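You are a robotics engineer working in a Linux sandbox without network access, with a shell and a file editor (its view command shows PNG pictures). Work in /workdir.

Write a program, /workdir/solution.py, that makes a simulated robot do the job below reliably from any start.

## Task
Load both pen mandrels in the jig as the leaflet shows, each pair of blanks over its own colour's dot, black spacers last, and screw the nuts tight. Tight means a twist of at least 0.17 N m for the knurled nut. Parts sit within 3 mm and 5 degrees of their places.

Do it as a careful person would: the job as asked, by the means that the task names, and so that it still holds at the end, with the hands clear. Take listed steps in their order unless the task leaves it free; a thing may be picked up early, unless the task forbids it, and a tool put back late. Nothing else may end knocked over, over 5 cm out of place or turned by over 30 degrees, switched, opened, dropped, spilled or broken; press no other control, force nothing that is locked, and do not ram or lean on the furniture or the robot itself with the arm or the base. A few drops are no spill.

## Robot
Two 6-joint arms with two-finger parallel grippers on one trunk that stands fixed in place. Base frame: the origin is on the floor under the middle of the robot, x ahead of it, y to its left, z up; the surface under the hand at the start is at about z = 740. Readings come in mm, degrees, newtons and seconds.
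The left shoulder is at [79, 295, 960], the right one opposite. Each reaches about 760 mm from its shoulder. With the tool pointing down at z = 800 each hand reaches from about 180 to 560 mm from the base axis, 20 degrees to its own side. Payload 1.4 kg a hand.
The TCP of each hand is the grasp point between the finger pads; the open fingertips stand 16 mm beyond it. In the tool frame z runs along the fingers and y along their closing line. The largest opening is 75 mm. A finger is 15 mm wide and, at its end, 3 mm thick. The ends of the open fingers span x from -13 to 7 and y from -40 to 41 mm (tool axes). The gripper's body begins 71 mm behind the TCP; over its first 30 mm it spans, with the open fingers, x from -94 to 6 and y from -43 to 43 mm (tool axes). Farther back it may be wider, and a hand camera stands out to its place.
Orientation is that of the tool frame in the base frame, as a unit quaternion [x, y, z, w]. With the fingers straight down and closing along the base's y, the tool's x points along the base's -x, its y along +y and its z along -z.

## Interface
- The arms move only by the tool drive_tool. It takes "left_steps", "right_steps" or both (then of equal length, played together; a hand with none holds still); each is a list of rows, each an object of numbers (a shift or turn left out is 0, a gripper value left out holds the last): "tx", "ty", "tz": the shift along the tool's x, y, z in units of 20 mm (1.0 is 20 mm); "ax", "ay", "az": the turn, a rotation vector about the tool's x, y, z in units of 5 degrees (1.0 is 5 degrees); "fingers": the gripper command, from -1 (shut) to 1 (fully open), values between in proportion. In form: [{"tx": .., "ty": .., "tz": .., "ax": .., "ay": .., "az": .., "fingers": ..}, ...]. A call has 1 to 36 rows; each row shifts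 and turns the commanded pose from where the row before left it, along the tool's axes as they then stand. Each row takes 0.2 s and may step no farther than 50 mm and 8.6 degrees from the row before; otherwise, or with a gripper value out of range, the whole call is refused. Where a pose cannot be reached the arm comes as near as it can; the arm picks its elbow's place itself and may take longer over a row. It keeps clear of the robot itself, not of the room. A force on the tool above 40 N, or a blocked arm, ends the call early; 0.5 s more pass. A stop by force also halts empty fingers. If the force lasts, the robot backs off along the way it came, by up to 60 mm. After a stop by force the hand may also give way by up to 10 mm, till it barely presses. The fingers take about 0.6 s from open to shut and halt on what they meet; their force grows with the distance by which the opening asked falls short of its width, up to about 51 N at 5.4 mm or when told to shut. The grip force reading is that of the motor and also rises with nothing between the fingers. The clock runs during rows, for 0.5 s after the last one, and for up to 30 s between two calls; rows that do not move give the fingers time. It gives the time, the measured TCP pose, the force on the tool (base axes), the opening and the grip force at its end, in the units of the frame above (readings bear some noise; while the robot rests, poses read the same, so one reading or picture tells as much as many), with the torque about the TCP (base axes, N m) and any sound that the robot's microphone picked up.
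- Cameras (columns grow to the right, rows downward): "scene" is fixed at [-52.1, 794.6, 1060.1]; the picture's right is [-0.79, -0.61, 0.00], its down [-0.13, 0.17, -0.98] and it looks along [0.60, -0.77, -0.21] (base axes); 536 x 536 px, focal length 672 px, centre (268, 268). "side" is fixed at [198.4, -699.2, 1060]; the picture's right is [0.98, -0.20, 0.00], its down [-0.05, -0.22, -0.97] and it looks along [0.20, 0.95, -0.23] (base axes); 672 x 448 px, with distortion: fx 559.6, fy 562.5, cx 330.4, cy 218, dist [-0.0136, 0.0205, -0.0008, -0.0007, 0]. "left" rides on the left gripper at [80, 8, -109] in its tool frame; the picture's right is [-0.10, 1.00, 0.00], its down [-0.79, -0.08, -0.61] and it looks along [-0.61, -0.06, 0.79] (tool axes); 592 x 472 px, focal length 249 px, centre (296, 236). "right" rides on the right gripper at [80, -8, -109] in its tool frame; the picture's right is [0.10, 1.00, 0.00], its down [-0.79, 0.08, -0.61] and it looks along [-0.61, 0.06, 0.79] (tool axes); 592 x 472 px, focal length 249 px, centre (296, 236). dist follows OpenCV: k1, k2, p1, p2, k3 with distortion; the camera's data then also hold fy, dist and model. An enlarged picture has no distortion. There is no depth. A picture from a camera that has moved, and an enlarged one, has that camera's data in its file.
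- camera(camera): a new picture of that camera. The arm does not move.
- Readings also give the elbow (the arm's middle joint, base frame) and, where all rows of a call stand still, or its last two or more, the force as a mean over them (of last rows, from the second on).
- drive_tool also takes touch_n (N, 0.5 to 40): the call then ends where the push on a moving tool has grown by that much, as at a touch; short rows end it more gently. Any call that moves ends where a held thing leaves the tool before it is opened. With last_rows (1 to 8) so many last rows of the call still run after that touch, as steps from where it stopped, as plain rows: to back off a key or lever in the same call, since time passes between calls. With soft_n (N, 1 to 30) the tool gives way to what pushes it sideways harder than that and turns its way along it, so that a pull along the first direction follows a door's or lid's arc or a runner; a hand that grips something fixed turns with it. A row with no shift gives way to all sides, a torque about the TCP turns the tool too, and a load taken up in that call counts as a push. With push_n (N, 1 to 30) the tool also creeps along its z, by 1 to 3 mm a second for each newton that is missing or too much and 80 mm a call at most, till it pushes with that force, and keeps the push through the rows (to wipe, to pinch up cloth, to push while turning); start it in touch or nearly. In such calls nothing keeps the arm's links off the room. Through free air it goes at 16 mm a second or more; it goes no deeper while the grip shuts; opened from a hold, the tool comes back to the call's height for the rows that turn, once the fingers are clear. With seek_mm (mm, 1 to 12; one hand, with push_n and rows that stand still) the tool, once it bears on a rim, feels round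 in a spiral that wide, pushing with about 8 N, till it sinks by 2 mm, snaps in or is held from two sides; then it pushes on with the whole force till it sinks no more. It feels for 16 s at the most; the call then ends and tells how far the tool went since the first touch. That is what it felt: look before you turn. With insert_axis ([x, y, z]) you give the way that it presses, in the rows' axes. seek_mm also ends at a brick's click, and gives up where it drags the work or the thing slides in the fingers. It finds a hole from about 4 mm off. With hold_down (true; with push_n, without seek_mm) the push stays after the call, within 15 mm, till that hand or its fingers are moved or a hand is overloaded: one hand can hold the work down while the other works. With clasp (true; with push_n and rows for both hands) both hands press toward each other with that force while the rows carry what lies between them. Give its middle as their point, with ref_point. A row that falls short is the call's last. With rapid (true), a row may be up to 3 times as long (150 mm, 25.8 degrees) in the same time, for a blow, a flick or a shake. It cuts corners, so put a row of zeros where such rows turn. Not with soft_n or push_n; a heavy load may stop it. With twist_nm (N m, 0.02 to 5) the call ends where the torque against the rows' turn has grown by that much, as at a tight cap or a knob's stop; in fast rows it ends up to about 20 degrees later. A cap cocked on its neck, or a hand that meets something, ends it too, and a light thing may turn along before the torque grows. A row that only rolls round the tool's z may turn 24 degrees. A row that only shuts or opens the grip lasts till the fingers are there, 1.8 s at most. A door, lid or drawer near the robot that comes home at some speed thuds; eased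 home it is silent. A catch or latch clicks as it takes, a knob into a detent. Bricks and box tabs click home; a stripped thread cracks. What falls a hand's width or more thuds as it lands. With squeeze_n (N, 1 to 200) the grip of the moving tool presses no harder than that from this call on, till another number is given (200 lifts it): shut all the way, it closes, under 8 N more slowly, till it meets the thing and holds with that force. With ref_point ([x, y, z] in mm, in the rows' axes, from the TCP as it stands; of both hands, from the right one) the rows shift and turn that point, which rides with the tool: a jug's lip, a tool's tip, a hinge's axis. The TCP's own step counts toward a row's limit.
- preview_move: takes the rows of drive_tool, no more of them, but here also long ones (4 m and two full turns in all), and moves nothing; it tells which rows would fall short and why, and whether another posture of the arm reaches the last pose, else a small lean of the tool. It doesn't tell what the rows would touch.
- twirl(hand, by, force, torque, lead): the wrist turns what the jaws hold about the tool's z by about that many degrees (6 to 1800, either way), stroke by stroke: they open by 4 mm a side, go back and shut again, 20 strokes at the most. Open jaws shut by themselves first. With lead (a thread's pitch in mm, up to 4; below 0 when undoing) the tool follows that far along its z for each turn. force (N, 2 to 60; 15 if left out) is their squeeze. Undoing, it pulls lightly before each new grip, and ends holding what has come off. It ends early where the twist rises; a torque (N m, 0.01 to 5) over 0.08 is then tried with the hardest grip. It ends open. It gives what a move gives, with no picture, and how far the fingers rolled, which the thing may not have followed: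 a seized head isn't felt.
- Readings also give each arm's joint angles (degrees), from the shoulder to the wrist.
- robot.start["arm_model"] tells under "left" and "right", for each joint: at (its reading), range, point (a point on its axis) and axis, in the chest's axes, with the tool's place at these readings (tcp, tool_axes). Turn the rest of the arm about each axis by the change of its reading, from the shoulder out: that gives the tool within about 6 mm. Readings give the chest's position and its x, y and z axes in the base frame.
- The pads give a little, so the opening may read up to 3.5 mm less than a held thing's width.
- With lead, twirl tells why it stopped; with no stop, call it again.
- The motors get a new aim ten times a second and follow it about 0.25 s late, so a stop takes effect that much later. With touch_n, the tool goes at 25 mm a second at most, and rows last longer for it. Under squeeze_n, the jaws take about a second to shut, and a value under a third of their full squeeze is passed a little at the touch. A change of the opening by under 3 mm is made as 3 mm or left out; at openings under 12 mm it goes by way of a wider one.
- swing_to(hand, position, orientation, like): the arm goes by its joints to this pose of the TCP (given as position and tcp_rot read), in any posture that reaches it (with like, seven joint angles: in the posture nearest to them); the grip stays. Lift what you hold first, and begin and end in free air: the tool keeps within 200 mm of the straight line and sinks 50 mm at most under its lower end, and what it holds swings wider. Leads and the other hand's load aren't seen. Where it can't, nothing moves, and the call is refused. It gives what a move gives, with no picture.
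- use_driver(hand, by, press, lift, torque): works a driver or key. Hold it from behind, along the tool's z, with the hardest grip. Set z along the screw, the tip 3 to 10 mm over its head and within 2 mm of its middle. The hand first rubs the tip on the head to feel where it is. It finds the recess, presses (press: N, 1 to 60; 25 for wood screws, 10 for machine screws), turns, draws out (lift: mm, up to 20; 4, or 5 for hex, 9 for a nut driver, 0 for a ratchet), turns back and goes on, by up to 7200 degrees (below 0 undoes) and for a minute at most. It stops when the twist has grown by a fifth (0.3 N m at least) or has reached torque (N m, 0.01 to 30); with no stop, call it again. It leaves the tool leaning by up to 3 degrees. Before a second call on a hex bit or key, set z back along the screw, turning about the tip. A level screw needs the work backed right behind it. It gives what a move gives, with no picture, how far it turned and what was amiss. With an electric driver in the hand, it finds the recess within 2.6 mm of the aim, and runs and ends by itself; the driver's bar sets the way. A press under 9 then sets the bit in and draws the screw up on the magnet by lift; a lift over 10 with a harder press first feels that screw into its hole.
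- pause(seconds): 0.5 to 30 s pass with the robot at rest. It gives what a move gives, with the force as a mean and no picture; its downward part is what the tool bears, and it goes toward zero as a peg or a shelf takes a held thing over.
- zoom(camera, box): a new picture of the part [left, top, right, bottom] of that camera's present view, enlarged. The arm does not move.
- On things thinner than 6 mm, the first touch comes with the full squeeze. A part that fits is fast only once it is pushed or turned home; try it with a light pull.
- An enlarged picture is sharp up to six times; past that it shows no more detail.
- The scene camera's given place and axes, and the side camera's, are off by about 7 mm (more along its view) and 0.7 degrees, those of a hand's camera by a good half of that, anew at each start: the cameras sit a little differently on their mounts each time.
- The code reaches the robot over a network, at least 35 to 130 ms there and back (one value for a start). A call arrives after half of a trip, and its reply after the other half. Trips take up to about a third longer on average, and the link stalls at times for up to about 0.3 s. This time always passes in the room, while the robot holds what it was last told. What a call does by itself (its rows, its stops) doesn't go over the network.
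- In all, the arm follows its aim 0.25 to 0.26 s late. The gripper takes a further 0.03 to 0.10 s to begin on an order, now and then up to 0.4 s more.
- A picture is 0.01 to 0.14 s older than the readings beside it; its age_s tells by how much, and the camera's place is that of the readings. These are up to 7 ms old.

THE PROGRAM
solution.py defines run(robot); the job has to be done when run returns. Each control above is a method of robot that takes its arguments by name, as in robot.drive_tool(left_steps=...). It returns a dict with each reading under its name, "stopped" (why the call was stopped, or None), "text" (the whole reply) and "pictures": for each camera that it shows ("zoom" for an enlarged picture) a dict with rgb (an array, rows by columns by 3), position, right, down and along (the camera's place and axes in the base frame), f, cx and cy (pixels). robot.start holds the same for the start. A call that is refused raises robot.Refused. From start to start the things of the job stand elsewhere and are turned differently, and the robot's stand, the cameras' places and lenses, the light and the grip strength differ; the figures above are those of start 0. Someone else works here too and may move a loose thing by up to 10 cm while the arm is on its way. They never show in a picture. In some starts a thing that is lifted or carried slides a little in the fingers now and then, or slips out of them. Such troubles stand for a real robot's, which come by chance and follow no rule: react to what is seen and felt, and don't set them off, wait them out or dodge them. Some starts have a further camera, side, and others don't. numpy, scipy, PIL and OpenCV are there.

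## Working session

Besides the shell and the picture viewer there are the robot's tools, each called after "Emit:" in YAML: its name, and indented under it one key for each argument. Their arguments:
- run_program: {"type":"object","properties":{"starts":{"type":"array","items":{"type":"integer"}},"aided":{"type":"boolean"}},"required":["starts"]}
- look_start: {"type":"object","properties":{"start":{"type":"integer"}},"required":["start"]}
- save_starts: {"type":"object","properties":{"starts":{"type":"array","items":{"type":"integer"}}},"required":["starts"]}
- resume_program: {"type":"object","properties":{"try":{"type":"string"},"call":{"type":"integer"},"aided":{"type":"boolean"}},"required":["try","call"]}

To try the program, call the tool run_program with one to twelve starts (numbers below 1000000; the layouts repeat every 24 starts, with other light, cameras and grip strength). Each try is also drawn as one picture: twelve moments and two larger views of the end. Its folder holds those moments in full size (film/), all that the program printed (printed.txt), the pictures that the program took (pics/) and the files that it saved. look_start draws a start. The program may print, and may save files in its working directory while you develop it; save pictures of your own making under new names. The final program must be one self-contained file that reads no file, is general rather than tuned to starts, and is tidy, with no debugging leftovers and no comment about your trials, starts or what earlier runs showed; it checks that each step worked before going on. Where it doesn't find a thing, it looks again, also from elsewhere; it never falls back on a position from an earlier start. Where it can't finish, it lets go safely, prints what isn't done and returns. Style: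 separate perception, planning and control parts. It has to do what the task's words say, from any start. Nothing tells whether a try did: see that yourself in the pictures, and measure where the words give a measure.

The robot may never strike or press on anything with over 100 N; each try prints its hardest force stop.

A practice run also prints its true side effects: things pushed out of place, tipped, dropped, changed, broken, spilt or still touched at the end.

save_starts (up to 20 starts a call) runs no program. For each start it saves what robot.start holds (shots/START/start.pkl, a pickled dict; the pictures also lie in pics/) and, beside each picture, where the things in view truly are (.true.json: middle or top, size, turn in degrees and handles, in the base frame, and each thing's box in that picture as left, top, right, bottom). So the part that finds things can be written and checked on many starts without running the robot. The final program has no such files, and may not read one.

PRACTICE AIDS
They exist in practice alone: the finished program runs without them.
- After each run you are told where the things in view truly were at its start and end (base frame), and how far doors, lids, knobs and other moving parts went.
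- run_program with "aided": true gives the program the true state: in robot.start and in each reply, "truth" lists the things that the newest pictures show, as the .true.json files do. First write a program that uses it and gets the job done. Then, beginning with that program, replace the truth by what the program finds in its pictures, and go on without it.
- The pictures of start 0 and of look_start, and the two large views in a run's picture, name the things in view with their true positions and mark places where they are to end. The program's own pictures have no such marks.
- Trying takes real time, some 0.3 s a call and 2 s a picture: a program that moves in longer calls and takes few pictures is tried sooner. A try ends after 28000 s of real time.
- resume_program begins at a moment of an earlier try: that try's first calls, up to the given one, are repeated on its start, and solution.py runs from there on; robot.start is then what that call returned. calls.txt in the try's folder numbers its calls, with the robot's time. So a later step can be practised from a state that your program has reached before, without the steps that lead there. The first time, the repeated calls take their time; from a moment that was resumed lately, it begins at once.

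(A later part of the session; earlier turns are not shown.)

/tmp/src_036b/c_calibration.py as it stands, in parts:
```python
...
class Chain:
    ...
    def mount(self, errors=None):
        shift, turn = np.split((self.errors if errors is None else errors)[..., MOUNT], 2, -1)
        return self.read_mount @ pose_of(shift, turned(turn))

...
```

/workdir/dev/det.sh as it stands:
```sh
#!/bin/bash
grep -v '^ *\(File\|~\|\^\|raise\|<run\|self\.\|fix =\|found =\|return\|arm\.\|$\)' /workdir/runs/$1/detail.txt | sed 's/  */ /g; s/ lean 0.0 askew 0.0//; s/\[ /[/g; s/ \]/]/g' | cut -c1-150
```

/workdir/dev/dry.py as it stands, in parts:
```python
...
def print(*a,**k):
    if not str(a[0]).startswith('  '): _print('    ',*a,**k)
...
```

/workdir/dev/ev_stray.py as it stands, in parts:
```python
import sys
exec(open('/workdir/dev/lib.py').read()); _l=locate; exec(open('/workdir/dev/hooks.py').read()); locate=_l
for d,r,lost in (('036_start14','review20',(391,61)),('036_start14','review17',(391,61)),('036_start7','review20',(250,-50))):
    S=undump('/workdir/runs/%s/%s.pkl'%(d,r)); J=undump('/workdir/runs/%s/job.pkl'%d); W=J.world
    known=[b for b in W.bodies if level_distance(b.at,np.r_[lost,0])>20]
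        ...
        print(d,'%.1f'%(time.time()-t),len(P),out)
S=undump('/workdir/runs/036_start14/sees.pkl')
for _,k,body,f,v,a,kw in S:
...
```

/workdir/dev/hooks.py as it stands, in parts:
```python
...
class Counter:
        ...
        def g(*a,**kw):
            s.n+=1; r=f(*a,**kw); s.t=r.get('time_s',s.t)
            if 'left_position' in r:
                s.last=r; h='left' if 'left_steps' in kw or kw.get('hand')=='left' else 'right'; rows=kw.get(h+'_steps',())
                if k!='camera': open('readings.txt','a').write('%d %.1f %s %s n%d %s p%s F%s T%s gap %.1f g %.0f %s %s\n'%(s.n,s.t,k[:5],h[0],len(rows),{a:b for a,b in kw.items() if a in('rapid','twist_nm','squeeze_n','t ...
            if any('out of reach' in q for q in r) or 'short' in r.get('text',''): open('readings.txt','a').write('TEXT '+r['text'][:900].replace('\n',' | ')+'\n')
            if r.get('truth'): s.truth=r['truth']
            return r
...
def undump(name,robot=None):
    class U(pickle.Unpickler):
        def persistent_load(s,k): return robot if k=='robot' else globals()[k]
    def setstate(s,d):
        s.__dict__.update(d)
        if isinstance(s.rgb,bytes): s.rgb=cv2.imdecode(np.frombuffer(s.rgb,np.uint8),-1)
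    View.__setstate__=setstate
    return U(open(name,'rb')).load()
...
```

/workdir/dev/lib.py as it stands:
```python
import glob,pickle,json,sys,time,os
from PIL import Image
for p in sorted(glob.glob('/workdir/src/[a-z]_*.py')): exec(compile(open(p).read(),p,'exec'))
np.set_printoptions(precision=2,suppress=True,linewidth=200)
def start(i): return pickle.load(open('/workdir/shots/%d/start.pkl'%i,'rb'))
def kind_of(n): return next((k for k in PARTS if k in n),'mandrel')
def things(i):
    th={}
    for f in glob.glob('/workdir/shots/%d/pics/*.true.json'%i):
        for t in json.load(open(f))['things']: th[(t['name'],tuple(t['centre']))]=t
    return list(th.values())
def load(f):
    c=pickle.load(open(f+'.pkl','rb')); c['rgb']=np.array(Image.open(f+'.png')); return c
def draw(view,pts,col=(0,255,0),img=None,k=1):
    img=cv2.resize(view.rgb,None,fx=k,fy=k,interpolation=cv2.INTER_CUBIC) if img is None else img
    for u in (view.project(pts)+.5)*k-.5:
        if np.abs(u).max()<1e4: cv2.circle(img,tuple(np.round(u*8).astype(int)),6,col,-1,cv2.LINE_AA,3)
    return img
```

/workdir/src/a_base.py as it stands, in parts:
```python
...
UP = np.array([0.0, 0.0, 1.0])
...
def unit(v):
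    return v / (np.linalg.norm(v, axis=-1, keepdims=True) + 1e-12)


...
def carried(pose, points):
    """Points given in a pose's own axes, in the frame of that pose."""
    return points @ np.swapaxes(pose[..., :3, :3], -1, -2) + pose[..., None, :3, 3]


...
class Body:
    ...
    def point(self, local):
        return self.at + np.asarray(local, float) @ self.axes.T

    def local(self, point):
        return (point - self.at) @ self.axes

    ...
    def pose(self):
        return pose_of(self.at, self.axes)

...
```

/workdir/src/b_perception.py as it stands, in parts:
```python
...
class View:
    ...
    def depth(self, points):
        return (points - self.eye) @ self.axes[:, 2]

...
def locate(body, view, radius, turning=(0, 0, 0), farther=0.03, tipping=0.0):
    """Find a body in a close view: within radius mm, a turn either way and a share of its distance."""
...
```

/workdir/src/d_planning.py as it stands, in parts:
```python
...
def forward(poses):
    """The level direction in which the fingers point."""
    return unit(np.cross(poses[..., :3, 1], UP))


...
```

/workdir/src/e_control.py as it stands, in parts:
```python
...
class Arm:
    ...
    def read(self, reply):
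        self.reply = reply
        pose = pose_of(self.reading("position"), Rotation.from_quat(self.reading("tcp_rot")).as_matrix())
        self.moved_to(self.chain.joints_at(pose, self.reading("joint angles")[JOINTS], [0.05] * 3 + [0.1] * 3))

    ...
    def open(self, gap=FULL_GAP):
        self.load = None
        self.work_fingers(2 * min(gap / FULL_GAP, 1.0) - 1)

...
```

Emit:
run_program:
  starts: [1,2,3,5,6,8]

```text
start 1: the program ran to its end; ended at 495 s after 290 calls; force stops 0; side effects: pm mandrel2 is still touched; picture: runs/037_start1/film.png
truly, at the start (base frame, mm): pen mandrel middle [486.0, 250.0, 871.0], turned -90.0 degrees; steel bushing middle [405.0, -113.0, 745.0], turned -97.0 degrees; purple pen blank middle [593.0, 15.0, 765.0], turned -11.0 degrees; brass bushing middle [404.0, -44.0, 746.0], turned -16.0 degrees; purple pen blank middle [385.0, 220.0, 765.0], turned -44.0 degrees; steel bushing middle [393.0, 95.0, 745.0], turned 90.0 degrees; black spacer middle [444.0, -259.0, 748.0], turned 51.0 degrees; pen mandrel middle [554.0, 250.0, 871.0], turned -90.0 degrees; steel bushing middle [303.0, -62.0, 745.0], turned -12.0 degrees; yellow pen blank middle [443.0, -153.0, 765.0], turned 100.0 degrees; brass bushing middle [344.0, -154.0, 746.0], turned -154.0 degrees; yellow pen blank middle [405.0, 56.0, 765.0], turned -41.0 degrees; steel bushing middle [578.0, -23.0, 745.0], turned -145.0 degrees; black spacer middle [386.0, -186.0, 748.0], turned 126.0 degrees; knurled nut middle [435.0, -208.0, 745.0], turned -114.0 degrees; knurled nut middle [281.0, -286.0, 745.0], turned 158.0 degrees
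truly, at the end (base frame, mm): pen mandrel middle [413.0, 26.0, 751.0], turned -1.0 degrees; steel bushing middle [405.0, -113.0, 745.0], turned -97.0 degrees; purple pen blank middle [354.0, -83.0, 765.0], turned -90.0 degrees; brass bushing middle [346.0, -2.0, 746.0], turned -125.0 degrees; purple pen blank middle [385.0, 220.0, 765.0], turned -44.0 degrees; steel bushing middle [393.0, 95.0, 745.0], turned 90.0 degrees; black spacer middle [444.0, -259.0, 748.0], turned 51.0 degrees; pen mandrel middle [172.0, 500.0, 1028.0], turned -36.0 degrees; steel bushing middle [303.0, -62.0, 745.0], turned -12.0 degrees; yellow pen blank middle [443.0, -153.0, 765.0], turned 100.0 degrees; brass bushing middle [344.0, -154.0, 746.0], turned -154.0 degrees; yellow pen blank middle [354.0, 67.0, 750.0], turned -11.0 degrees; steel bushing middle [578.0, -23.0, 745.0], turned -145.0 degrees; black spacer middle [386.0, -186.0, 748.0], turned 126.0 degrees; knurled nut middle [435.0, -208.0, 745.0], turned -114.0 degrees; knurled nut middle [281.0, -286.0, 745.0], turned 158.0 degrees
Setback: the held thing left (on purpose).
Trying again: the mandrel has slid through the fingers.
Gripping the mandrel anew.
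Gripping the mandrel anew.
Gripping the mandrel anew.
Gripping the mandrel anew.
Gripping the mandrel anew.
Gripping the mandrel anew.
Setback: the mandrel keeps sliding through the fingers.
Gripping the mandrel anew.
Gripping the mandrel anew.
Setback: the left arm can't go straight to its goal.
Setback: the left arm can't go straight to its goal.
Setback: the left arm can't go straight to its goal.
Setback: the left arm can't go straight to its goal.
Setback: the left arm can't go straight to its goal.
Setback: the left arm can't go straight to its goal.
Setback: the left arm can't go straight to its goal.
Setback: the left arm can't go straight to its goal.
Setback: the left arm can't go straight to its goal.
Setback: the left arm can't go straight to its goal.
Setback: the left arm can't go straight to its goal.
Setback: the left arm can't go straight to its goal.
Setback: the left arm can't go straight to its goal.
Setback: the left arm can't go straight to its goal.
Setback: the left arm can't go straight to its goal.
Setback: the left arm can't go straight to its goal.
Setback: the left arm can't go straight to its goal.
Setback: the left arm can't go straight to its goal.
Setback: the left arm can't go straight to its goal.
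The job is not done: there were too many setbacks.
The purple side still lacks: mandrel, steel, blank, brass, blank, steel, spacer, nut.
The yellow side still lacks: mandrel, steel, blank, brass, blank, steel, spacer, nut.
calls 290 t 495 real 296 [0, 0] [False, False]

start 2: the program ran to its end; ended at 428 s after 269 calls; force stops 0; side effects: pm mandrel2 is still touched; picture: runs/037_start2/film.png
truly, at the start (base frame, mm): pen mandrel middle [436.0, 250.0, 871.0], turned -90.0 degrees; steel bushing middle [307.0, -233.0, 745.0], turned -101.0 degrees; purple pen blank middle [306.0, 4.0, 765.0], turned -99.0 degrees; brass bushing middle [552.0, 95.0, 746.0], turned -155.0 degrees; purple pen blank middle [369.0, 164.0, 765.0], turned -127.0 degrees; steel bushing middle [313.0, 54.0, 745.0], turned 170.0 degrees; black spacer middle [245.0, -203.0, 748.0], turned 44.0 degrees; pen mandrel middle [504.0, 250.0, 871.0], turned -90.0 degrees; steel bushing middle [597.0, -10.0, 745.0], turned 73.0 degrees; yellow pen blank middle [236.0, 223.0, 765.0], turned 7.0 degrees; brass bushing middle [429.0, -140.0, 746.0], turned -136.0 degrees; yellow pen blank middle [295.0, 164.0, 765.0], turned 106.0 degrees; steel bushing middle [523.0, -44.0, 745.0], turned 120.0 degrees; black spacer middle [351.0, -213.0, 748.0], turned 166.0 degrees; knurled nut middle [308.0, -171.0, 745.0], turned -172.0 degrees; knurled nut middle [560.0, -227.0, 745.0], turned -99.0 degrees
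truly, at the end (base frame, mm): pen mandrel middle [440.0, -55.0, 871.0], turned -152.0 degrees; steel bushing middle [307.0, -233.0, 745.0], turned -101.0 degrees; purple pen blank middle [306.0, 4.0, 765.0], turned -99.0 degrees; brass bushing middle [552.0, 95.0, 746.0], turned -155.0 degrees; purple pen blank middle [369.0, 164.0, 765.0], turned -127.0 degrees; steel bushing middle [313.0, 54.0, 745.0], turned 170.0 degrees; black spacer middle [245.0, -203.0, 748.0], turned 44.0 degrees; pen mandrel middle [196.0, 507.0, 996.0], turned -165.0 degrees; steel bushing middle [597.0, -10.0, 745.0], turned 73.0 degrees; yellow pen blank middle [236.0, 223.0, 765.0], turned 7.0 degrees; brass bushing middle [429.0, -140.0, 746.0], turned -136.0 degrees; yellow pen blank middle [295.0, 164.0, 765.0], turned 106.0 degrees; steel bushing middle [523.0, -44.0, 745.0], turned 120.0 degrees; black spacer middle [351.0, -213.0, 748.0], turned 166.0 degrees; knurled nut middle [308.0, -171.0, 745.0], turned -172.0 degrees; knurled nut middle [560.0, -227.0, 745.0], turned -99.0 degrees
Trying again: the mandrel has slid in the fingers.
Trying again: the mandrel has slid through the fingers.
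Gripping the mandrel anew.
Gripping the mandrel anew.
Gripping the mandrel anew.
Gripping the mandrel anew.
Gripping the mandrel anew.
Gripping the mandrel anew.
Setback: the mandrel keeps sliding through the fingers.
Gripping the mandrel anew.
Setback: the left arm can't go straight to its goal.
Setback: the left arm can't go straight to its goal.
Setback: the left arm can't go straight to its goal.
Setback: the left arm can't go straight to its goal.
Setback: the left arm can't go straight to its goal.
Setback: the left arm can't go straight to its goal.
Setback: the left arm can't go straight to its goal.
Setback: the left arm can't go straight to its goal.
Setback: the left arm can't go straight to its goal.
Setback: the left arm can't go straight to its goal.
Setback: the left arm can't go straight to its goal.
Setback: the left arm can't go straight to its goal.
Setback: the left arm can't go straight to its goal.
Setback: the left arm can't go straight to its goal.
Setback: the left arm can't go straight to its goal.
Setback: the left arm can't go straight to its goal.
Setback: the left arm can't go straight to its goal.
Setback: the left arm can't go straight to its goal.
Setback: the left arm can't go straight to its goal.
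Setback: the left arm can't go straight to its goal.
The job is not done: there were too many setbacks.
The purple side still lacks: mandrel, steel, blank, brass, blank, steel, spacer, nut.
The yellow side still lacks: steel, blank, brass, blank, steel, spacer, nut.
calls 269 t 428 real 256 [0, 1] [False, False]

start 3: the program ran to its end; ended at 500 s after 314 calls; force stops 0; side effects: pm mandrel2 is still touched; picture: runs/037_start3/film.png
truly, at the start (base frame, mm): pen mandrel middle [486.0, 200.0, 871.0], turned -90.0 degrees; steel bushing middle [608.0, -274.0, 745.0], turned 39.0 degrees; purple pen blank middle [623.0, 215.0, 765.0], turned -19.0 degrees; brass bushing middle [594.0, 17.0, 746.0], turned -144.0 degrees; purple pen blank middle [522.0, 104.0, 765.0], turned -113.0 degrees; steel bushing middle [398.0, -51.0, 745.0], turned 32.0 degrees; black spacer middle [369.0, -306.0, 748.0], turned -65.0 degrees; pen mandrel middle [554.0, 200.0, 871.0], turned -90.0 degrees; steel bushing middle [634.0, 51.0, 745.0], turned -38.0 degrees; yellow pen blank middle [390.0, -99.0, 765.0], turned 171.0 degrees; brass bushing middle [276.0, -91.0, 746.0], turned -77.0 degrees; yellow pen blank middle [316.0, 188.0, 765.0], turned 6.0 degrees; steel bushing middle [441.0, -264.0, 745.0], turned 129.0 degrees; black spacer middle [569.0, -230.0, 748.0], turned 178.0 degrees; knurled nut middle [306.0, -233.0, 745.0], turned 23.0 degrees; knurled nut middle [422.0, -214.0, 745.0], turned 133.0 degrees
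truly, at the end (base frame, mm): pen mandrel middle [322.0, 135.0, 751.0], turned -95.0 degrees; steel bushing middle [608.0, -274.0, 745.0], turned 39.0 degrees; purple pen blank middle [623.0, 215.0, 765.0], turned -19.0 degrees; brass bushing middle [594.0, 17.0, 746.0], turned -144.0 degrees; purple pen blank middle [521.0, 92.0, 765.0], turned -98.0 degrees; steel bushing middle [398.0, -51.0, 745.0], turned 32.0 degrees; black spacer middle [369.0, -306.0, 748.0], turned -65.0 degrees; pen mandrel middle [165.0, 483.0, 1054.0], turned -42.0 degrees; steel bushing middle [634.0, 51.0, 745.0], turned -38.0 degrees; yellow pen blank middle [390.0, -99.0, 765.0], turned 171.0 degrees; brass bushing middle [276.0, -91.0, 746.0], turned -77.0 degrees; yellow pen blank middle [316.0, 187.0, 765.0], turned 6.0 degrees; steel bushing middle [441.0, -264.0, 745.0], turned 129.0 degrees; black spacer middle [569.0, -230.0, 748.0], turned 178.0 degrees; knurled nut middle [306.0, -233.0, 745.0], turned 23.0 degrees; knurled nut middle [422.0, -214.0, 745.0], turned 133.0 degrees
Setback: the held thing left (on purpose).
Trying again: the mandrel has slid through the fingers.
Gripping the mandrel anew.
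Gripping the mandrel anew.
Gripping the mandrel anew.
Gripping the mandrel anew.
Gripping the mandrel anew.
Gripping the mandrel anew.
Setback: the mandrel keeps sliding through the fingers.
Gripping the mandrel anew.
Gripping the mandrel anew.
Gripping the mandrel anew.
Gripping the mandrel anew.
Gripping the mandrel anew.
Gripping the mandrel anew.
Setback: the mandrel keeps sliding through the fingers.
Gripping the mandrel anew.
Gripping the mandrel anew.
Gripping the mandrel anew.
Gripping the mandrel anew.
Gripping the mandrel anew.
Gripping the mandrel anew.
Setback: the mandrel keeps sliding through the fingers.
Gripping the mandrel anew.
Gripping the mandrel anew.
Gripping the mandrel anew.
Gripping the mandrel anew.
Setback: the left arm can't go straight to its goal.
Setback: the left arm can't go straight to its goal.
Setback: the left arm can't go straight to its goal.
Setback: the left arm can't go straight to its goal.
Setback: the left arm can't go straight to its goal.
Setback: the left arm can't go straight to its goal.
Setback: the left arm can't go straight to its goal.
Setback: the left arm can't go straight to its goal.
Setback: the left arm can't go straight to its goal.
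Setback: the left arm can't go straight to its goal.
Setback: the left arm can't go straight to its goal.
Setback: the left arm can't go straight to its goal.
Setback: the left arm can't go straight to its goal.
Setback: the left arm can't go straight to its goal.
Setback: the left arm can't go straight to its goal.
Setback: the left arm can't go straight to its goal.
Setback: the left arm can't go straight to its goal.
The job is not done: there were too many setbacks.
The purple side still lacks: mandrel, steel, blank, brass, blank, steel, spacer, nut.
The yellow side still lacks: mandrel, steel, blank, brass, blank, steel, spacer, nut.
calls 314 t 500 real 307 [0, 0] [False, False]

start 5: the program ran to its end; ended at 296 s after 188 calls; force stops 0; side effects: pm mandrel1 is still touched; picture: runs/037_start5/film.png
truly, at the start (base frame, mm): pen mandrel middle [486.0, 200.0, 871.0], turned -90.0 degrees; steel bushing middle [592.0, -183.0, 745.0], turned -151.0 degrees; purple pen blank middle [324.0, -73.0, 765.0], turned 102.0 degrees; brass bushing middle [387.0, -93.0, 746.0], turned -80.0 degrees; purple pen blank middle [413.0, 134.0, 765.0], turned 61.0 degrees; steel bushing middle [573.0, 30.0, 745.0], turned 22.0 degrees; black spacer middle [336.0, -294.0, 748.0], turned 31.0 degrees; pen mandrel middle [554.0, 200.0, 871.0], turned -90.0 degrees; steel bushing middle [399.0, 22.0, 745.0], turned -27.0 degrees; yellow pen blank middle [325.0, 201.0, 765.0], turned 143.0 degrees; brass bushing middle [366.0, -39.0, 746.0], turned -163.0 degrees; yellow pen blank middle [547.0, 278.0, 765.0], turned 120.0 degrees; steel bushing middle [470.0, -206.0, 745.0], turned 174.0 degrees; black spacer middle [294.0, -115.0, 748.0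], turned 64.0 degrees; knurled nut middle [427.0, -306.0, 745.0], turned -51.0 degrees; knurled nut middle [584.0, -109.0, 745.0], turned 103.0 degrees
truly, at the end (base frame, mm): pen mandrel middle [177.0, 497.0, 1040.0], turned -25.0 degrees; steel bushing middle [592.0, -183.0, 745.0], turned -151.0 degrees; purple pen blank middle [324.0, -73.0, 765.0], turned 102.0 degrees; brass bushing middle [387.0, -93.0, 746.0], turned -80.0 degrees; purple pen blank middle [413.0, 134.0, 765.0], turned 61.0 degrees; steel bushing middle [573.0, 30.0, 745.0], turned 22.0 degrees; black spacer middle [336.0, -294.0, 748.0], turned 31.0 degrees; pen mandrel middle [554.0, 200.0, 871.0], turned -90.0 degrees; steel bushing middle [399.0, 22.0, 745.0], turned -27.0 degrees; yellow pen blank middle [325.0, 201.0, 765.0], turned 143.0 degrees; brass bushing middle [366.0, -39.0, 746.0], turned -163.0 degrees; yellow pen blank middle [547.0, 278.0, 765.0], turned 120.0 degrees; steel bushing middle [470.0, -206.0, 745.0], turned 174.0 degrees; black spacer middle [294.0, -115.0, 748.0], turned 64.0 degrees; knurled nut middle [427.0, -306.0, 745.0], turned -51.0 degrees; knurled nut middle [584.0, -109.0, 745.0], turned 103.0 degrees
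Trying again: the mandrel has slid through the fingers.
Gripping the mandrel anew.
Gripping the mandrel anew.
Gripping the mandrel anew.
Gripping the mandrel anew.
Gripping the mandrel anew.
Gripping the mandrel anew.
Setback: the mandrel keeps sliding through the fingers.
Gripping the mandrel anew.
Gripping the mandrel anew.
Gripping the mandrel anew.
Setback: the left arm can't go straight to its goal.
Setback: the left arm can't go straight to its goal.
Setback: the left arm can't go straight to its goal.
Setback: the left arm can't go straight to its goal.
Setback: the left arm can't go straight to its goal.
Setback: the left arm can't go straight to its goal.
Setback: the left arm can't go straight to its goal.
Setback: the left arm can't go straight to its goal.
Setback: the left arm can't go straight to its goal.
Setback: the left arm can't go straight to its goal.
Setback: the left arm can't go straight to its goal.
Setback: the left arm can't go straight to its goal.
Setback: the left arm can't go straight to its goal.
Setback: the left arm can't go straight to its goal.
Setback: the left arm can't go straight to its goal.
Setback: the left arm can't go straight to its goal.
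Setback: the left arm can't go straight to its goal.
Setback: the left arm can't go straight to its goal.
Setback: the left arm can't go straight to its goal.
Setback: the left arm can't go straight to its goal.
The job is not done: there were too many setbacks.
The purple side still lacks: mandrel, steel, blank, brass, blank, steel, spacer, nut.
The yellow side still lacks: mandrel, steel, blank, brass, blank, steel, spacer, nut.
calls 188 t 296 real 185 [0, 0] [False, False]

start 6: the program ran to its end; ended at 369 s after 211 calls; force stops 0; side effects: pm mandrel1 is still touched; picture: runs/037_start6/film.png
truly, at the start (base frame, mm): pen mandrel middle [486.0, 200.0, 871.0], turned -90.0 degrees; steel bushing middle [524.0, 82.0, 745.0], turned 88.0 degrees; purple pen blank middle [477.0, 96.0, 765.0], turned 114.0 degrees; brass bushing middle [502.0, -295.0, 746.0], turned -108.0 degrees; purple pen blank middle [567.0, 129.0, 765.0], turned 46.0 degrees; steel bushing middle [618.0, -116.0, 745.0], turned 176.0 degrees; black spacer middle [363.0, -209.0, 748.0], turned 107.0 degrees; pen mandrel middle [554.0, 200.0, 871.0], turned -90.0 degrees; steel bushing middle [648.0, -231.0, 745.0], turned 158.0 degrees; yellow pen blank middle [297.0, -7.0, 765.0], turned -131.0 degrees; brass bushing middle [576.0, -170.0, 746.0], turned -72.0 degrees; yellow pen blank middle [423.0, 245.0, 765.0], turned -94.0 degrees; steel bushing middle [417.0, -174.0, 745.0], turned -51.0 degrees; black spacer middle [584.0, -41.0, 748.0], turned 139.0 degrees; knurled nut middle [362.0, -141.0, 745.0], turned 120.0 degrees; knurled nut middle [394.0, -55.0, 745.0], turned 96.0 degrees
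truly, at the end (base frame, mm): pen mandrel middle [167.0, 486.0, 1065.0], turned -34.0 degrees; steel bushing middle [524.0, 82.0, 745.0], turned 88.0 degrees; purple pen blank middle [477.0, 96.0, 765.0], turned 114.0 degrees; brass bushing middle [502.0, -295.0, 746.0], turned -108.0 degrees; purple pen blank middle [567.0, 129.0, 765.0], turned 46.0 degrees; steel bushing middle [618.0, -116.0, 745.0], turned 176.0 degrees; black spacer middle [363.0, -209.0, 748.0], turned 107.0 degrees; pen mandrel middle [554.0, 200.0, 871.0], turned -90.0 degrees; steel bushing middle [648.0, -231.0, 745.0], turned 158.0 degrees; yellow pen blank middle [297.0, -7.0, 765.0], turned -131.0 degrees; brass bushing middle [576.0, -170.0, 746.0], turned -72.0 degrees; yellow pen blank middle [423.0, 245.0, 765.0], turned -94.0 degrees; steel bushing middle [417.0, -174.0, 745.0], turned -51.0 degrees; black spacer middle [380.0, 16.0, 748.0], turned 119.0 degrees; knurled nut middle [362.0, -141.0, 745.0], turned 120.0 degrees; knurled nut middle [394.0, -55.0, 745.0], turned 96.0 degrees
Trying again: the mandrel has slid through the fingers.
Gripping the mandrel anew.
Gripping the mandrel anew.
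Gripping the mandrel anew.
Gripping the mandrel anew.
Gripping the mandrel anew.
Gripping the mandrel anew.
Setback: the mandrel keeps sliding through the fingers.
Gripping the mandrel anew.
Gripping the mandrel anew.
Gripping the mandrel anew.
Setback: the left arm can't go straight to its goal.
Setback: the left arm can't go straight to its goal.
Setback: the left arm can't go straight to its goal.
Setback: the left arm can't go straight to its goal.
Setback: the left arm can't go straight to its goal.
Setback: the left arm can't go straight to its goal.
Setback: the left arm can't go straight to its goal.
Setback: the left arm can't go straight to its goal.
Setback: the left arm can't go straight to its goal.
Setback: the left arm can't go straight to its goal.
Setback: the left arm can't go straight to its goal.
Setback: the left arm can't go straight to its goal.
Setback: the left arm can't go straight to its goal.
Setback: the left arm can't go straight to its goal.
Setback: the left arm can't go straight to its goal.
Setback: the left arm can't go straight to its goal.
Setback: the left arm can't go straight to its goal.
Setback: the left arm can't go straight to its goal.
Setback: the left arm can't go straight to its goal.
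Setback: the left arm can't go straight to its goal.
The job is not done: there were too many setbacks.
The purple side still lacks: mandrel, steel, blank, brass, blank, steel, spacer, nut.
The yellow side still lacks: mandrel, steel, blank, brass, blank, steel, spacer, nut.
calls 211 t 369 real 214 [0, 0] [False, False]

start 8: the program ran to its end; ended at 454 s after 305 calls; force stops 0; side effects: pm mandrel1 is still touched; picture: runs/037_start8/film.png
truly, at the start (base frame, mm): pen mandrel middle [486.0, 300.0, 871.0], turned -90.0 degrees; steel bushing middle [415.0, -154.0, 745.0], turned 14.0 degrees; purple pen blank middle [299.0, 263.0, 765.0], turned 109.0 degrees; brass bushing middle [389.0, -201.0, 746.0], turned 128.0 degrees; purple pen blank middle [367.0, 84.0, 765.0], turned -121.0 degrees; steel bushing middle [574.0, 25.0, 745.0], turned 9.0 degrees; black spacer middle [296.0, -88.0, 748.0], turned 74.0 degrees; pen mandrel middle [554.0, 300.0, 871.0], turned -90.0 degrees; steel bushing middle [311.0, 155.0, 745.0], turned -104.0 degrees; yellow pen blank middle [508.0, 229.0, 765.0], turned 141.0 degrees; brass bushing middle [271.0, 113.0, 746.0], turned 21.0 degrees; yellow pen blank middle [456.0, 208.0, 765.0], turned 169.0 degrees; steel bushing middle [429.0, -66.0, 745.0], turned 129.0 degrees; black spacer middle [568.0, 125.0, 748.0], turned 112.0 degrees; knurled nut middle [498.0, -192.0, 745.0], turned -93.0 degrees; knurled nut middle [453.0, -125.0, 745.0], turned 83.0 degrees
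truly, at the end (base frame, mm): pen mandrel middle [171.0, 480.0, 1055.0], turned -28.0 degrees; steel bushing middle [415.0, -154.0, 745.0], turned 14.0 degrees; purple pen blank middle [299.0, 263.0, 765.0], turned 109.0 degrees; brass bushing middle [389.0, -201.0, 746.0], turned 128.0 degrees; purple pen blank middle [367.0, 84.0, 765.0], turned -121.0 degrees; steel bushing middle [351.0, -42.0, 745.0], turned 28.0 degrees; black spacer middle [296.0, -88.0, 748.0], turned 74.0 degrees; pen mandrel middle [554.0, 300.0, 871.0], turned -90.0 degrees; steel bushing middle [311.0, 155.0, 745.0], turned -104.0 degrees; yellow pen blank middle [508.0, 229.0, 765.0], turned 141.0 degrees; brass bushing middle [271.0, 113.0, 746.0], turned 21.0 degrees; yellow pen blank middle [456.0, 208.0, 765.0], turned 169.0 degrees; steel bushing middle [429.0, -66.0, 745.0], turned 129.0 degrees; black spacer middle [568.0, 125.0, 748.0], turned 112.0 degrees; knurled nut middle [498.0, -192.0, 745.0], turned -93.0 degrees; knurled nut middle [453.0, -125.0, 745.0], turned 83.0 degrees
Trying again: the mandrel has slid through the fingers.
Gripping the mandrel anew.
Gripping the mandrel anew.
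Gripping the mandrel anew.
Gripping the mandrel anew.
Gripping the mandrel anew.
Gripping the mandrel anew.
Setback: the mandrel keeps sliding through the fingers.
Gripping the mandrel anew.
Gripping the mandrel anew.
Gripping the mandrel anew.
Gripping the mandrel anew.
Gripping the mandrel anew.
Gripping the mandrel anew.
Setback: the mandrel keeps sliding through the fingers.
Gripping the mandrel anew.
Gripping the mandrel anew.
Gripping the mandrel anew.
Gripping the mandrel anew.
Gripping the mandrel anew.
Gripping the mandrel anew.
Setback: the mandrel keeps sliding through the fingers.
Gripping the mandrel anew.
Gripping the mandrel anew.
Gripping the mandrel anew.
Gripping the mandrel anew.
Setback: the left arm can't go straight to its goal.
Setback: the left arm can't go straight to its goal.
Setback: the left arm can't go straight to its goal.
Setback: the left arm can't go straight to its goal.
Setback: the left arm can't go straight to its goal.
Setback: the left arm can't go straight to its goal.
Setback: the left arm can't go straight to its goal.
Setback: the left arm can't go straight to its goal.
Setback: the left arm can't go straight to its goal.
Setback: the left arm can't go straight to its goal.
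Setback: the left arm can't go straight to its goal.
Setback: the left arm can't go straight to its goal.
Setback: the left arm can't go straight to its goal.
Setback: the left arm can't go straight to its goal.
Setback: the left arm can't go straight to its goal.
Setback: the left arm can't go straight to its goal.
Setback: the left arm can't go straight to its goal.
Setback: the left arm can't go straight to its goal.
The job is not done: there were too many setbacks.
The purple side still lacks: mandrel, steel, blank, brass, blank, steel, spacer, nut.
The yellow side still lacks: mandrel, steel, blank, brass, blank, steel, spacer, nut.
calls 305 t 454 real 290 [0, 0] [False, False]
```

```bash
cd /workdir; dev/det.sh 037_start5 | head -24; n=$(grep -n "squeeze_n': 2}" runs/037_start5/readings.txt | head -1 | cut -d: -f1); sed -n "$((n-6)),$((n+12))p" runs/037_start5/readings.txt | cut -c1-150
```

```text
 > mandrel [483. 194.] l tilt 62 az 160.0 340.0 cost 5.3 purple call 70 see 0 t 162
 load [0.5 -0.3 0.6] [0.1 0.4 0.] 0.83
 load [0.7 -0.5 -0.1] [-0.2 -0.1 0.] 0.82
 load [0.4 -0.2 -0.1] [-0. -0. 0.] 0.79
 load [0.2 -0.1 -0.1] [-0.1 -0.1 0.] 0.79
 load [0.3 -0.1 -0.] [0. -0.1 -0.] 0.78
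 INJECT mandrel [426. 64. 924.] call 96
Trying again: the mandrel has slid through the fingers.
Gripping the mandrel anew.
 regain [421. 42. 930.] depth 78 [0. 0. 0.] [0. 0. -20.] 5.9
Gripping the mandrel anew.
 regain [430. 39. 929.] depth 77 [0. 0. 0.] [0. 0. -20.] 5.9
Gripping the mandrel anew.
 regain [436. 36. 929.] depth 76 [0. 0. 0.] [0. 0. -20.] 5.9
Gripping the mandrel anew.
 regain [444. 34. 928.] depth 76 [0. 0. 0.] [0. 0. -20.] 5.9
Gripping the mandrel anew.
 regain [448. 28. 927.] depth 75 [0. 0. 0.] [0. 0. -20.] 5.7
Gripping the mandrel anew.
 regain [452. 25. 926.] depth 74 [0. 0. 0.] [0. 0. -20.] 5.7
 !1 deliver raise_mandrel call 142 see 60 gap [5.1, 75.0]
Setback: the mandrel keeps sliding through the fingers.
Gripping the mandrel anew.
 regain [456. 23. 926.] depth 74 [0. 0. 0.] [0. 0. -20.] 5.5
96 200.4 drive l n2  p[431.4  65.9 926.1] F[-1.  1. -1.] T[0.02 0.   0.01] gap 5.5 g 60  
97 201.5 drive l n1  p[434.6  64.  931.2] F[-1.  2. -0.] T[ 0.07 -0.02 -0.05] gap 12.5 g 0  
98 202.5 drive l n1  p[434.8  64.2 931.3] F[-1.  2. -0.] T[-0.02 -0.07 -0.01] gap 5.5 g 60  
99 203.8 drive l n4  p[428.   44.4 931.3] F[-2.  3. -1.] T[-0.03 -0.02 -0.04] gap 5.5 g 60  
101 206.0 drive l n4  p[429.   46.  931.9] F[-2. -0.  0.] T[-0.05 -0.06 -0.02] gap 5.5 g 59  
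103 208.3 drive l n4  p[429.1  45.7 932.1] F[-1.  1. -1.] T[-0.03  0.01  0.02] gap 5.5 g 60  
104 209.2 drive l n2 {'squeeze_n': 2} p[428.8  45.4 931.9] F[-1.  1. -1.] T[-0.04 -0.06  0.04] gap 5.9 g 7  
106 212.1 drive l n7  p[436.6  40.8 930.5] F[-0.  1.  2.] T[0.12 0.03 0.  ] gap 6.2 g 6  
107 213.1 drive l n2 {'squeeze_n': 200} p[436.9  41.3 930.5] F[-0.  1.  3.] T[ 0.19  0.14 -0.01] gap 5.5 g 60  
108 214.4 drive l n4  p[437.1  41.6 931.3] F[0. 1. 1.] T[0.17 0.07 0.  ] gap 5.5 g 60  
110 216.6 drive l n4  p[438.1  42.6 931.3] F[-1. -0.  0.] T[0.12 0.03 0.02] gap 5.5 g 60  
111 217.6 drive l n2 {'squeeze_n': 2} p[438.1  42.7 931.3] F[ 0. -1. -0.] T[ 0.08 -0.03  0.01] gap 5.9 g 6  
113 220.3 drive l n7  p[444.1  38.6 930. ] F[-0.  0.  3.] T[ 0.21  0.03 -0.05] gap 6.2 g 5  
114 221.3 drive l n2 {'squeeze_n': 200} p[444.1  38.6 930. ] F[-1.  0.  3.] T[ 0.18  0.14 -0.02] gap 5.5 g 60  
115 222.6 drive l n4  p[443.1  36.9 930.8] F[-0.  1.  0.] T[ 0.15  0.03 -0.03] gap 5.5 g 60  
117 224.7 drive l n4  p[444.7  39.  930.6] F[-0.  1. -1.] T[0.09 0.04 0.03] gap 5.5 g 60  
118 225.7 drive l n2 {'squeeze_n': 2} p[444.6  39.  930.6] F[ 1.  0. -1.] T[ 0.07 -0.06  0.01] gap 5.9 g 6  
120 228.3 drive l n7  p[450.1  34.8 929.4] F[0. 1. 2.] T[0.18 0.   0.  ] gap 6.2 g 6  
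121 229.3 drive l n2 {'squeeze_n': 200} p[450.1  35.5 929.4] F[-1.  0.  4.] T[0.27 0.19 0.  ] gap 5.5 g 60  
```

```bash
cd /workdir; cat > /tmp/e.py <<'E'
exec(open('/workdir/dev/lib.py').read()); _l=locate; exec(open('/workdir/dev/hooks.py').read()); locate=_l
for d in sorted(glob.glob('/workdir/runs/037_start*')):
    S=undump(d+'/sees.pkl'); J=undump(d+'/job.pkl'); ch=J.arms[0].chain; out=[]; out2=[]; last=None
    for _,k,body,f,v,a,kw in S:
        if body.kind!='mandrel' or a[0]!=4: continue
        tool=v.pose@np.linalg.inv(ch.mount()); tcp=carried(tool,np.array([[-1.,0,3]]))[0]
        if f.score>.72 and len(out)<6:
            rod=replace(f,feature=partial(rod_contour,low=73),pivot=86); g=locate(rod,v,2,farther=0.03)
            out.append('%.1f'%(v.depth(g.middle)-v.depth(rod.middle)))
        elif f.score<.4 and len(out2)<9:
            h=body.local(tcp)[2]; pinch=body.point(h*UP); r=[]
            for below in (50,76,102):
                rod=replace(body,feature=partial(rod_contour,low=h-below),pivot=h-below+13); g=locate(rod,v,6,farther=0.2,tipping=4)
                ax=unit(pinch-g.middle); r.append('%.0f/%.0f(%.0f)'%(np.degrees(ax@forward(tool)),np.degrees(ax@np.cross(UP,forward(tool))),g.score*10))
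            out2.append('%d:'%k+' '.join(r))
    print(d[-7:],out); print('\n'.join(out2))
E
python3 /tmp/e.py
```

```text
_start1 ['5.5', '4.6', '7.4', '8.2', '6.6', '7.4']
74:-18/1(10) -19/2(10) 1/0(10)
78:-18/2(10) -16/2(10) 1/1(10)
82:-20/1(10) -11/1(10) 2/0(10)
86:-15/2(10) -5/1(10) -3/1(10)
90:-8/2(10) -7/2(10) -3/1(10)
94:-28/8(10) -2/2(9) -0/2(9)
98:-3/3(10) -2/3(9) -2/2(9)
102:-37/9(10) 10/2(10) -30/6(9)
106:-35/9(10) 10/3(10) -30/6(10)
_start2 ['6.0', '5.5', '1.5', '7.0', '0.6', '6.1']
12:-7/1(10) -16/0(5) -5/-3(8)
44:3/-1(10) 1/-1(10) -16/0(9)
48:2/-1(10) 1/-1(10) -14/-0(9)
52:3/-1(10) 0/-1(10) -8/-1(9)
56:9/-2(10) 5/-2(10) -3/-2(10)
60:9/-2(10) 5/-2(10) -3/-2(10)
64:13/-4(10) 11/-5(10) 7/-4(9)
68:13/-3(10) 10/-4(10) 7/-4(9)
72:17/-7(10) 14/-7(10) 11/-7(10)
_start3 ['4.0', '6.0', '2.4', '3.3', '2.2']
50:-1/-0(10) 0/-0(10) -1/0(9)
54:0/0(10) 6/0(10) -15/0(9)
58:-1/0(10) -1/0(10) -15/0(9)
62:-36/0(9) 4/1(10) -2/1(9)
66:-42/0(9) -2/1(10) -0/1(9)
70:-41/1(10) -20/1(10) -1/2(10)
74:-43/0(10) -24/-1(9) -14/1(10)
78:-39/2(10) -22/2(9) -30/-1(10)
82:-41/1(10) -37/4(10) -32/-1(10)
_start5 ['6.4', '6.5', '6.5', '6.0', '6.7']
9:-15/2(10) -22/1(9) 5/0(10)
13:-4/-1(10) -25/0(9) 5/-1(10)
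17:-15/-1(10) -23/-0(9) 4/-1(9)
21:-5/0(9) -3/0(9) -18/1(10)
25:-5/-0(10) -7/-0(9) -23/1(9)
29:-9/3(9) -5/2(10) -23/3(10)
33:-8/1(10) -4/1(10) -24/2(9)
37:-48/3(9) 7/3(10) -1/3(9)
41:-48/2(9) 7/2(10) -1/3(9)
_start6 ['6.3', '7.4', '8.2', '7.6']
12:-3/0(9) 1/-0(9) -8/1(9)
16:-4/1(9) 2/-0(9) -8/1(10)
24:-1/2(9) 4/1(10) -21/2(9)
28:3/1(9) 6/1(10) -20/2(9)
32:1/5(9) 9/4(10) 8/4(10)
36:2/4(9) 7/3(10) 7/3(10)
40:17/5(9) -36/10(9) 10/6(9)
44:9/7(10) -37/10(9) -11/7(9)
48:-20/10(10) -41/8(9) -9/9(10)
_start8 ['3.9', '3.6', '2.7', '4.0', '7.2', '6.1']
20:-0/3(9) -1/2(10) 1/2(9)
24:-3/3(9) -1/2(10) 2/2(9)
28:-4/3(9) -0/2(10) 2/2(9)
32:-1/4(10) -5/4(10) 2/4(9)
36:-3/4(10) -8/4(10) -0/4(9)
40:-2/2(10) -2/3(10) 4/3(9)
48:5/4(10) -1/4(10) 2/4(9)
56:7/3(10) -0/3(10) 4/3(9)
64:8/3(10) 4/3(10) 1/3(9)
```

```bash
cd /workdir; cat > /tmp/e.py <<'E'
exec(open('/workdir/dev/lib.py').read()); _l=locate; exec(open('/workdir/dev/hooks.py').read()); locate=_l
for d in sorted(glob.glob('/workdir/runs/037_start*')):
    L=undump(d+'/log.pkl'); J=undump(d+'/job.pkl'); c=J.arms[0].chain
    l=[x for x in L if x[1]=='left' and x[0]=='glide']; print(d[-1],[x[5].round() for x in l[-4:-1]])
print(c.limits.T)
E
python3 /tmp/e.py; dev/det.sh 037_start1 | grep -v load | head -30; dev/det.sh 037_start3 | grep -v load | head -12; dev/det.sh 037_start2 | head -40
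```

```text
1 [array([ 22.,  30., 136., -77., 103.,   5.]), array([ 22.,  30., 136., -77., 103.,   5.]), array([ 22.,  35., 136., -86., 104.,   5.])]
2 [array([ 22.,  13., 151., -76.,  66., -15.]), array([ 22.,  13., 151., -76.,  66., -15.]), array([ 22.,  19., 152., -86.,  66., -15.])]
3 [array([ 21.,  40., 126., -84., 101.,   5.]), array([ 21.,  40., 126., -84., 101.,   5.]), array([ 21.,  40., 126., -84., 101.,   5.])]
5 [array([ 40.,  30., 139., -81., 110.,   9.]), array([ 40.,  30., 139., -81., 110.,   9.]), array([ 40.,  32., 139., -85., 110.,   9.])]
6 [array([ 42.,  33., 135., -81., 124.,  10.]), array([ 42.,  33., 135., -81., 124.,  10.]), array([ 42.,  35., 135., -85., 124.,  10.])]
8 [array([ 40.,  28., 139., -81., 119.,  14.]), array([ 40.,  28., 139., -81., 119.,  15.]), array([ 40.,  30., 139., -86., 119.,  15.])]
[[-144.  -84.   24.  -84.    6. -114.]
 [ 169.  114.  171.   84.  174.  114.]]
 > purple [589. 12.] r tilt 45 lean 0 askew 0 az 0.0 0.0 cost 9.4 [350. -80.] call 94 see 0 t 216
 pick [0.92 -0.43 -0.16]
 > mandrel [484. 246.] l tilt 62 az 340.0 340.0 cost 5.1 purple call 135 see 7 t 298
 INJECT mandrel [409. 52. 926.] call 162
 !1 deliver insert_mandrel find_socket carry travel glide glide drive call 164 see 16 gap [0.0, 30.6]
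Setback: the held thing left (on purpose).
 review 3 [('yellow', array([438., -155.])), ('nut', array([429., -210.])), ('spacer', array([380., -187.])), ('spacer', array([437., -261.])), ('bras
 > mandrel [554. 252.] l tilt 62 az 350.0 350.0 cost 5.2 purple call 189 see 68 t 375
 INJECT mandrel [475. 151. 925.] call 206
Trying again: the mandrel has slid through the fingers.
Gripping the mandrel anew.
 regain [476. 153. 930.] depth 79 [0. 0. 0.] [0. 0. -20.] 6.1
Gripping the mandrel anew.
 regain [488. 150. 929.] depth 79 [0. 0. 0.] [0. 0. -20.] 6.1
Gripping the mandrel anew.
 regain [499. 147. 929.] depth 78 [0. 0. 0.] [0. 0. -20.] 5.8
Gripping the mandrel anew.
 regain [508. 145. 928.] depth 77 [0. 0. 0.] [0. 0. -20.] 5.4
Gripping the mandrel anew.
 regain [517. 142. 927.] depth 76 [0. 0. 0.] [0. 0. -20.] 5.4
Gripping the mandrel anew.
 regain [526. 142. 926.] depth 76 [0. 0. 0.] [0. 0. -20.] 5.4
 !2 deliver raise_mandrel call 252 see 125 gap [5.0, 30.6]
Setback: the mandrel keeps sliding through the fingers.
Gripping the mandrel anew.
 regain [533. 142. 925.] depth 74 [0. 0. 0.] [0. 0. -20.] 5.4
Gripping the mandrel anew.
 regain [538. 141. 924.] depth 74 [0. 0. 0.] [0. 0. -20.] 5.4
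 !3 recover put_back raise_mandrel straight call 267 see 141 gap [4.7, 30.6]
Setback: the left arm can't go straight to its goal.
 > mandrel [491. 203.] l tilt 62 az 340.0 340.0 cost 5.2 purple call 90 see 0 t 224
 INJECT mandrel [461. 116. 926.] call 111
 !1 deliver insert_mandrel find_socket carry travel glide glide drive call 113 see 5 gap [0.0, 75.0]
Setback: the held thing left (on purpose).
 review 2 [('spacer', array([576., -227.])), ('yellow', array([397., -96.])), ('nut', array([430., -211.])), ('spacer', array([377., -304.])), ('steel
 > mandrel [557. 206.] l tilt 62 az 350.0 350.0 cost 5.5 purple call 132 see 45 t 288
 INJECT mandrel [517. 142. 927.] call 149
Trying again: the mandrel has slid through the fingers.
Gripping the mandrel anew.
 regain [517. 142. 934.] depth 83 [0. 0. 0.] [0. 0. -20.] 5.3
Gripping the mandrel anew.
 regain [528. 140. 934.] depth 83 [0. 0. 0.] [0. 0. -20.] 5.3
 > mandrel [419. 248.] l tilt 62 az 190.0 310.0 cost 5.5 yellow call 97 see 0 t 236
 load [-1.9 -2.3 1.4] [-0.6 -0.4 -0.1] 0.73
 load [-1.1 0.1 0.2] [0.1 0.2 -0.] 0.73
 load [-0.3 0. 0.2] [-0.1 -0.3 -0.] 0.72
 load [-0.4 0.3 0.1] [0.2 0.1 -0.] 0.69
 load [0.3 -0.2 0.5] [-0.8 -1.4 -0.] 0.68
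 load [-0.7 0.6 -0.3] [0.9 1.1 -0.] 0.73
 load [-0.1 0.1 -0.1] [0.2 0.1 -0.1] 0.71
 load [0.3 -0.3 0.3] [-0.9 -0.8 0.] 0.69
 INJECT mandrel [409. 25. 926.] call 128
 load [-1.8 2.7 -16.1] [1.2 0.8 -0.] 0.68
Trying again: the mandrel has slid in the fingers.
 load [-0.5 0.9 0.2] [0.1 -0. -0.] 0.69
 load [-0.1 0.5 0.2] [0.1 -0.2 -0.1] 0.71
 load [-0.2 0.1 0.1] [-0. 0.1 -0.] 0.70
 load [1.1 -1.1 0.9] [-1.9 -1.8 -0.] 0.68
 load [-0.6 0.8 -0.7] [1.8 1.5 -0.] 0.69
 load [-0.3 0.5 -0.2] [0.2 0.1 -0.] 0.67
 load [0.1 -0.1 0.1] [0. 0. -0.] 0.71
 load [-0.1 0.1 -0.1] [0.1 0. -0.] 0.70
 load [-0.1 0.2 0.] [0.1 0. -0.] 0.72
 load [-7.3 8.1 0.6] [3. 2.8 0.] 0.77
 load [0.3 2.2 -0.2] [2.8 0.9 -0.1] 0.72
 load [-2.9 0. -0.3] [-0.9 1.3 -0.1] 0.72
 load [-9.6 9. 0.2] [4.3 4.5 -0.] 0.77
 load [-1.2 -0.4 0.2] [0.3 1. 0.] 0.91
 stand [0.2 -0.3 1.7]
 > mandrel [492. 253.] l tilt 62 az 190.0 310.0 cost 5.5 purple call 169 see 35 t 323
 load [0.2 -0.4 0.6] [-0.1 0.1 -0.] 0.75
 load [0.3 0. -0.1] [-0. -0.1 -0.1] 0.76
 load [0.2 -0.1 -0.] [0. -0.1 0.] 0.77
 load [-0.1 0.2 -0.1] [0.2 0.1 -0.] 0.75
 load [-0.1 0.2 -0.] [0.2 0.1 0.1] 0.79
 INJECT mandrel [400. 127. 931.] call 191
Trying again: the mandrel has slid through the fingers.
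Gripping the mandrel anew.
 regain [391. 111. 941.] depth 89 [0. 0. 0.] [0. 0. -20.] 5.9
Gripping the mandrel anew.
 regain [399. 104. 940.] depth 89 [0. 0. 0.] [0. 0. -20.] 5.5
Gripping the mandrel anew.
```

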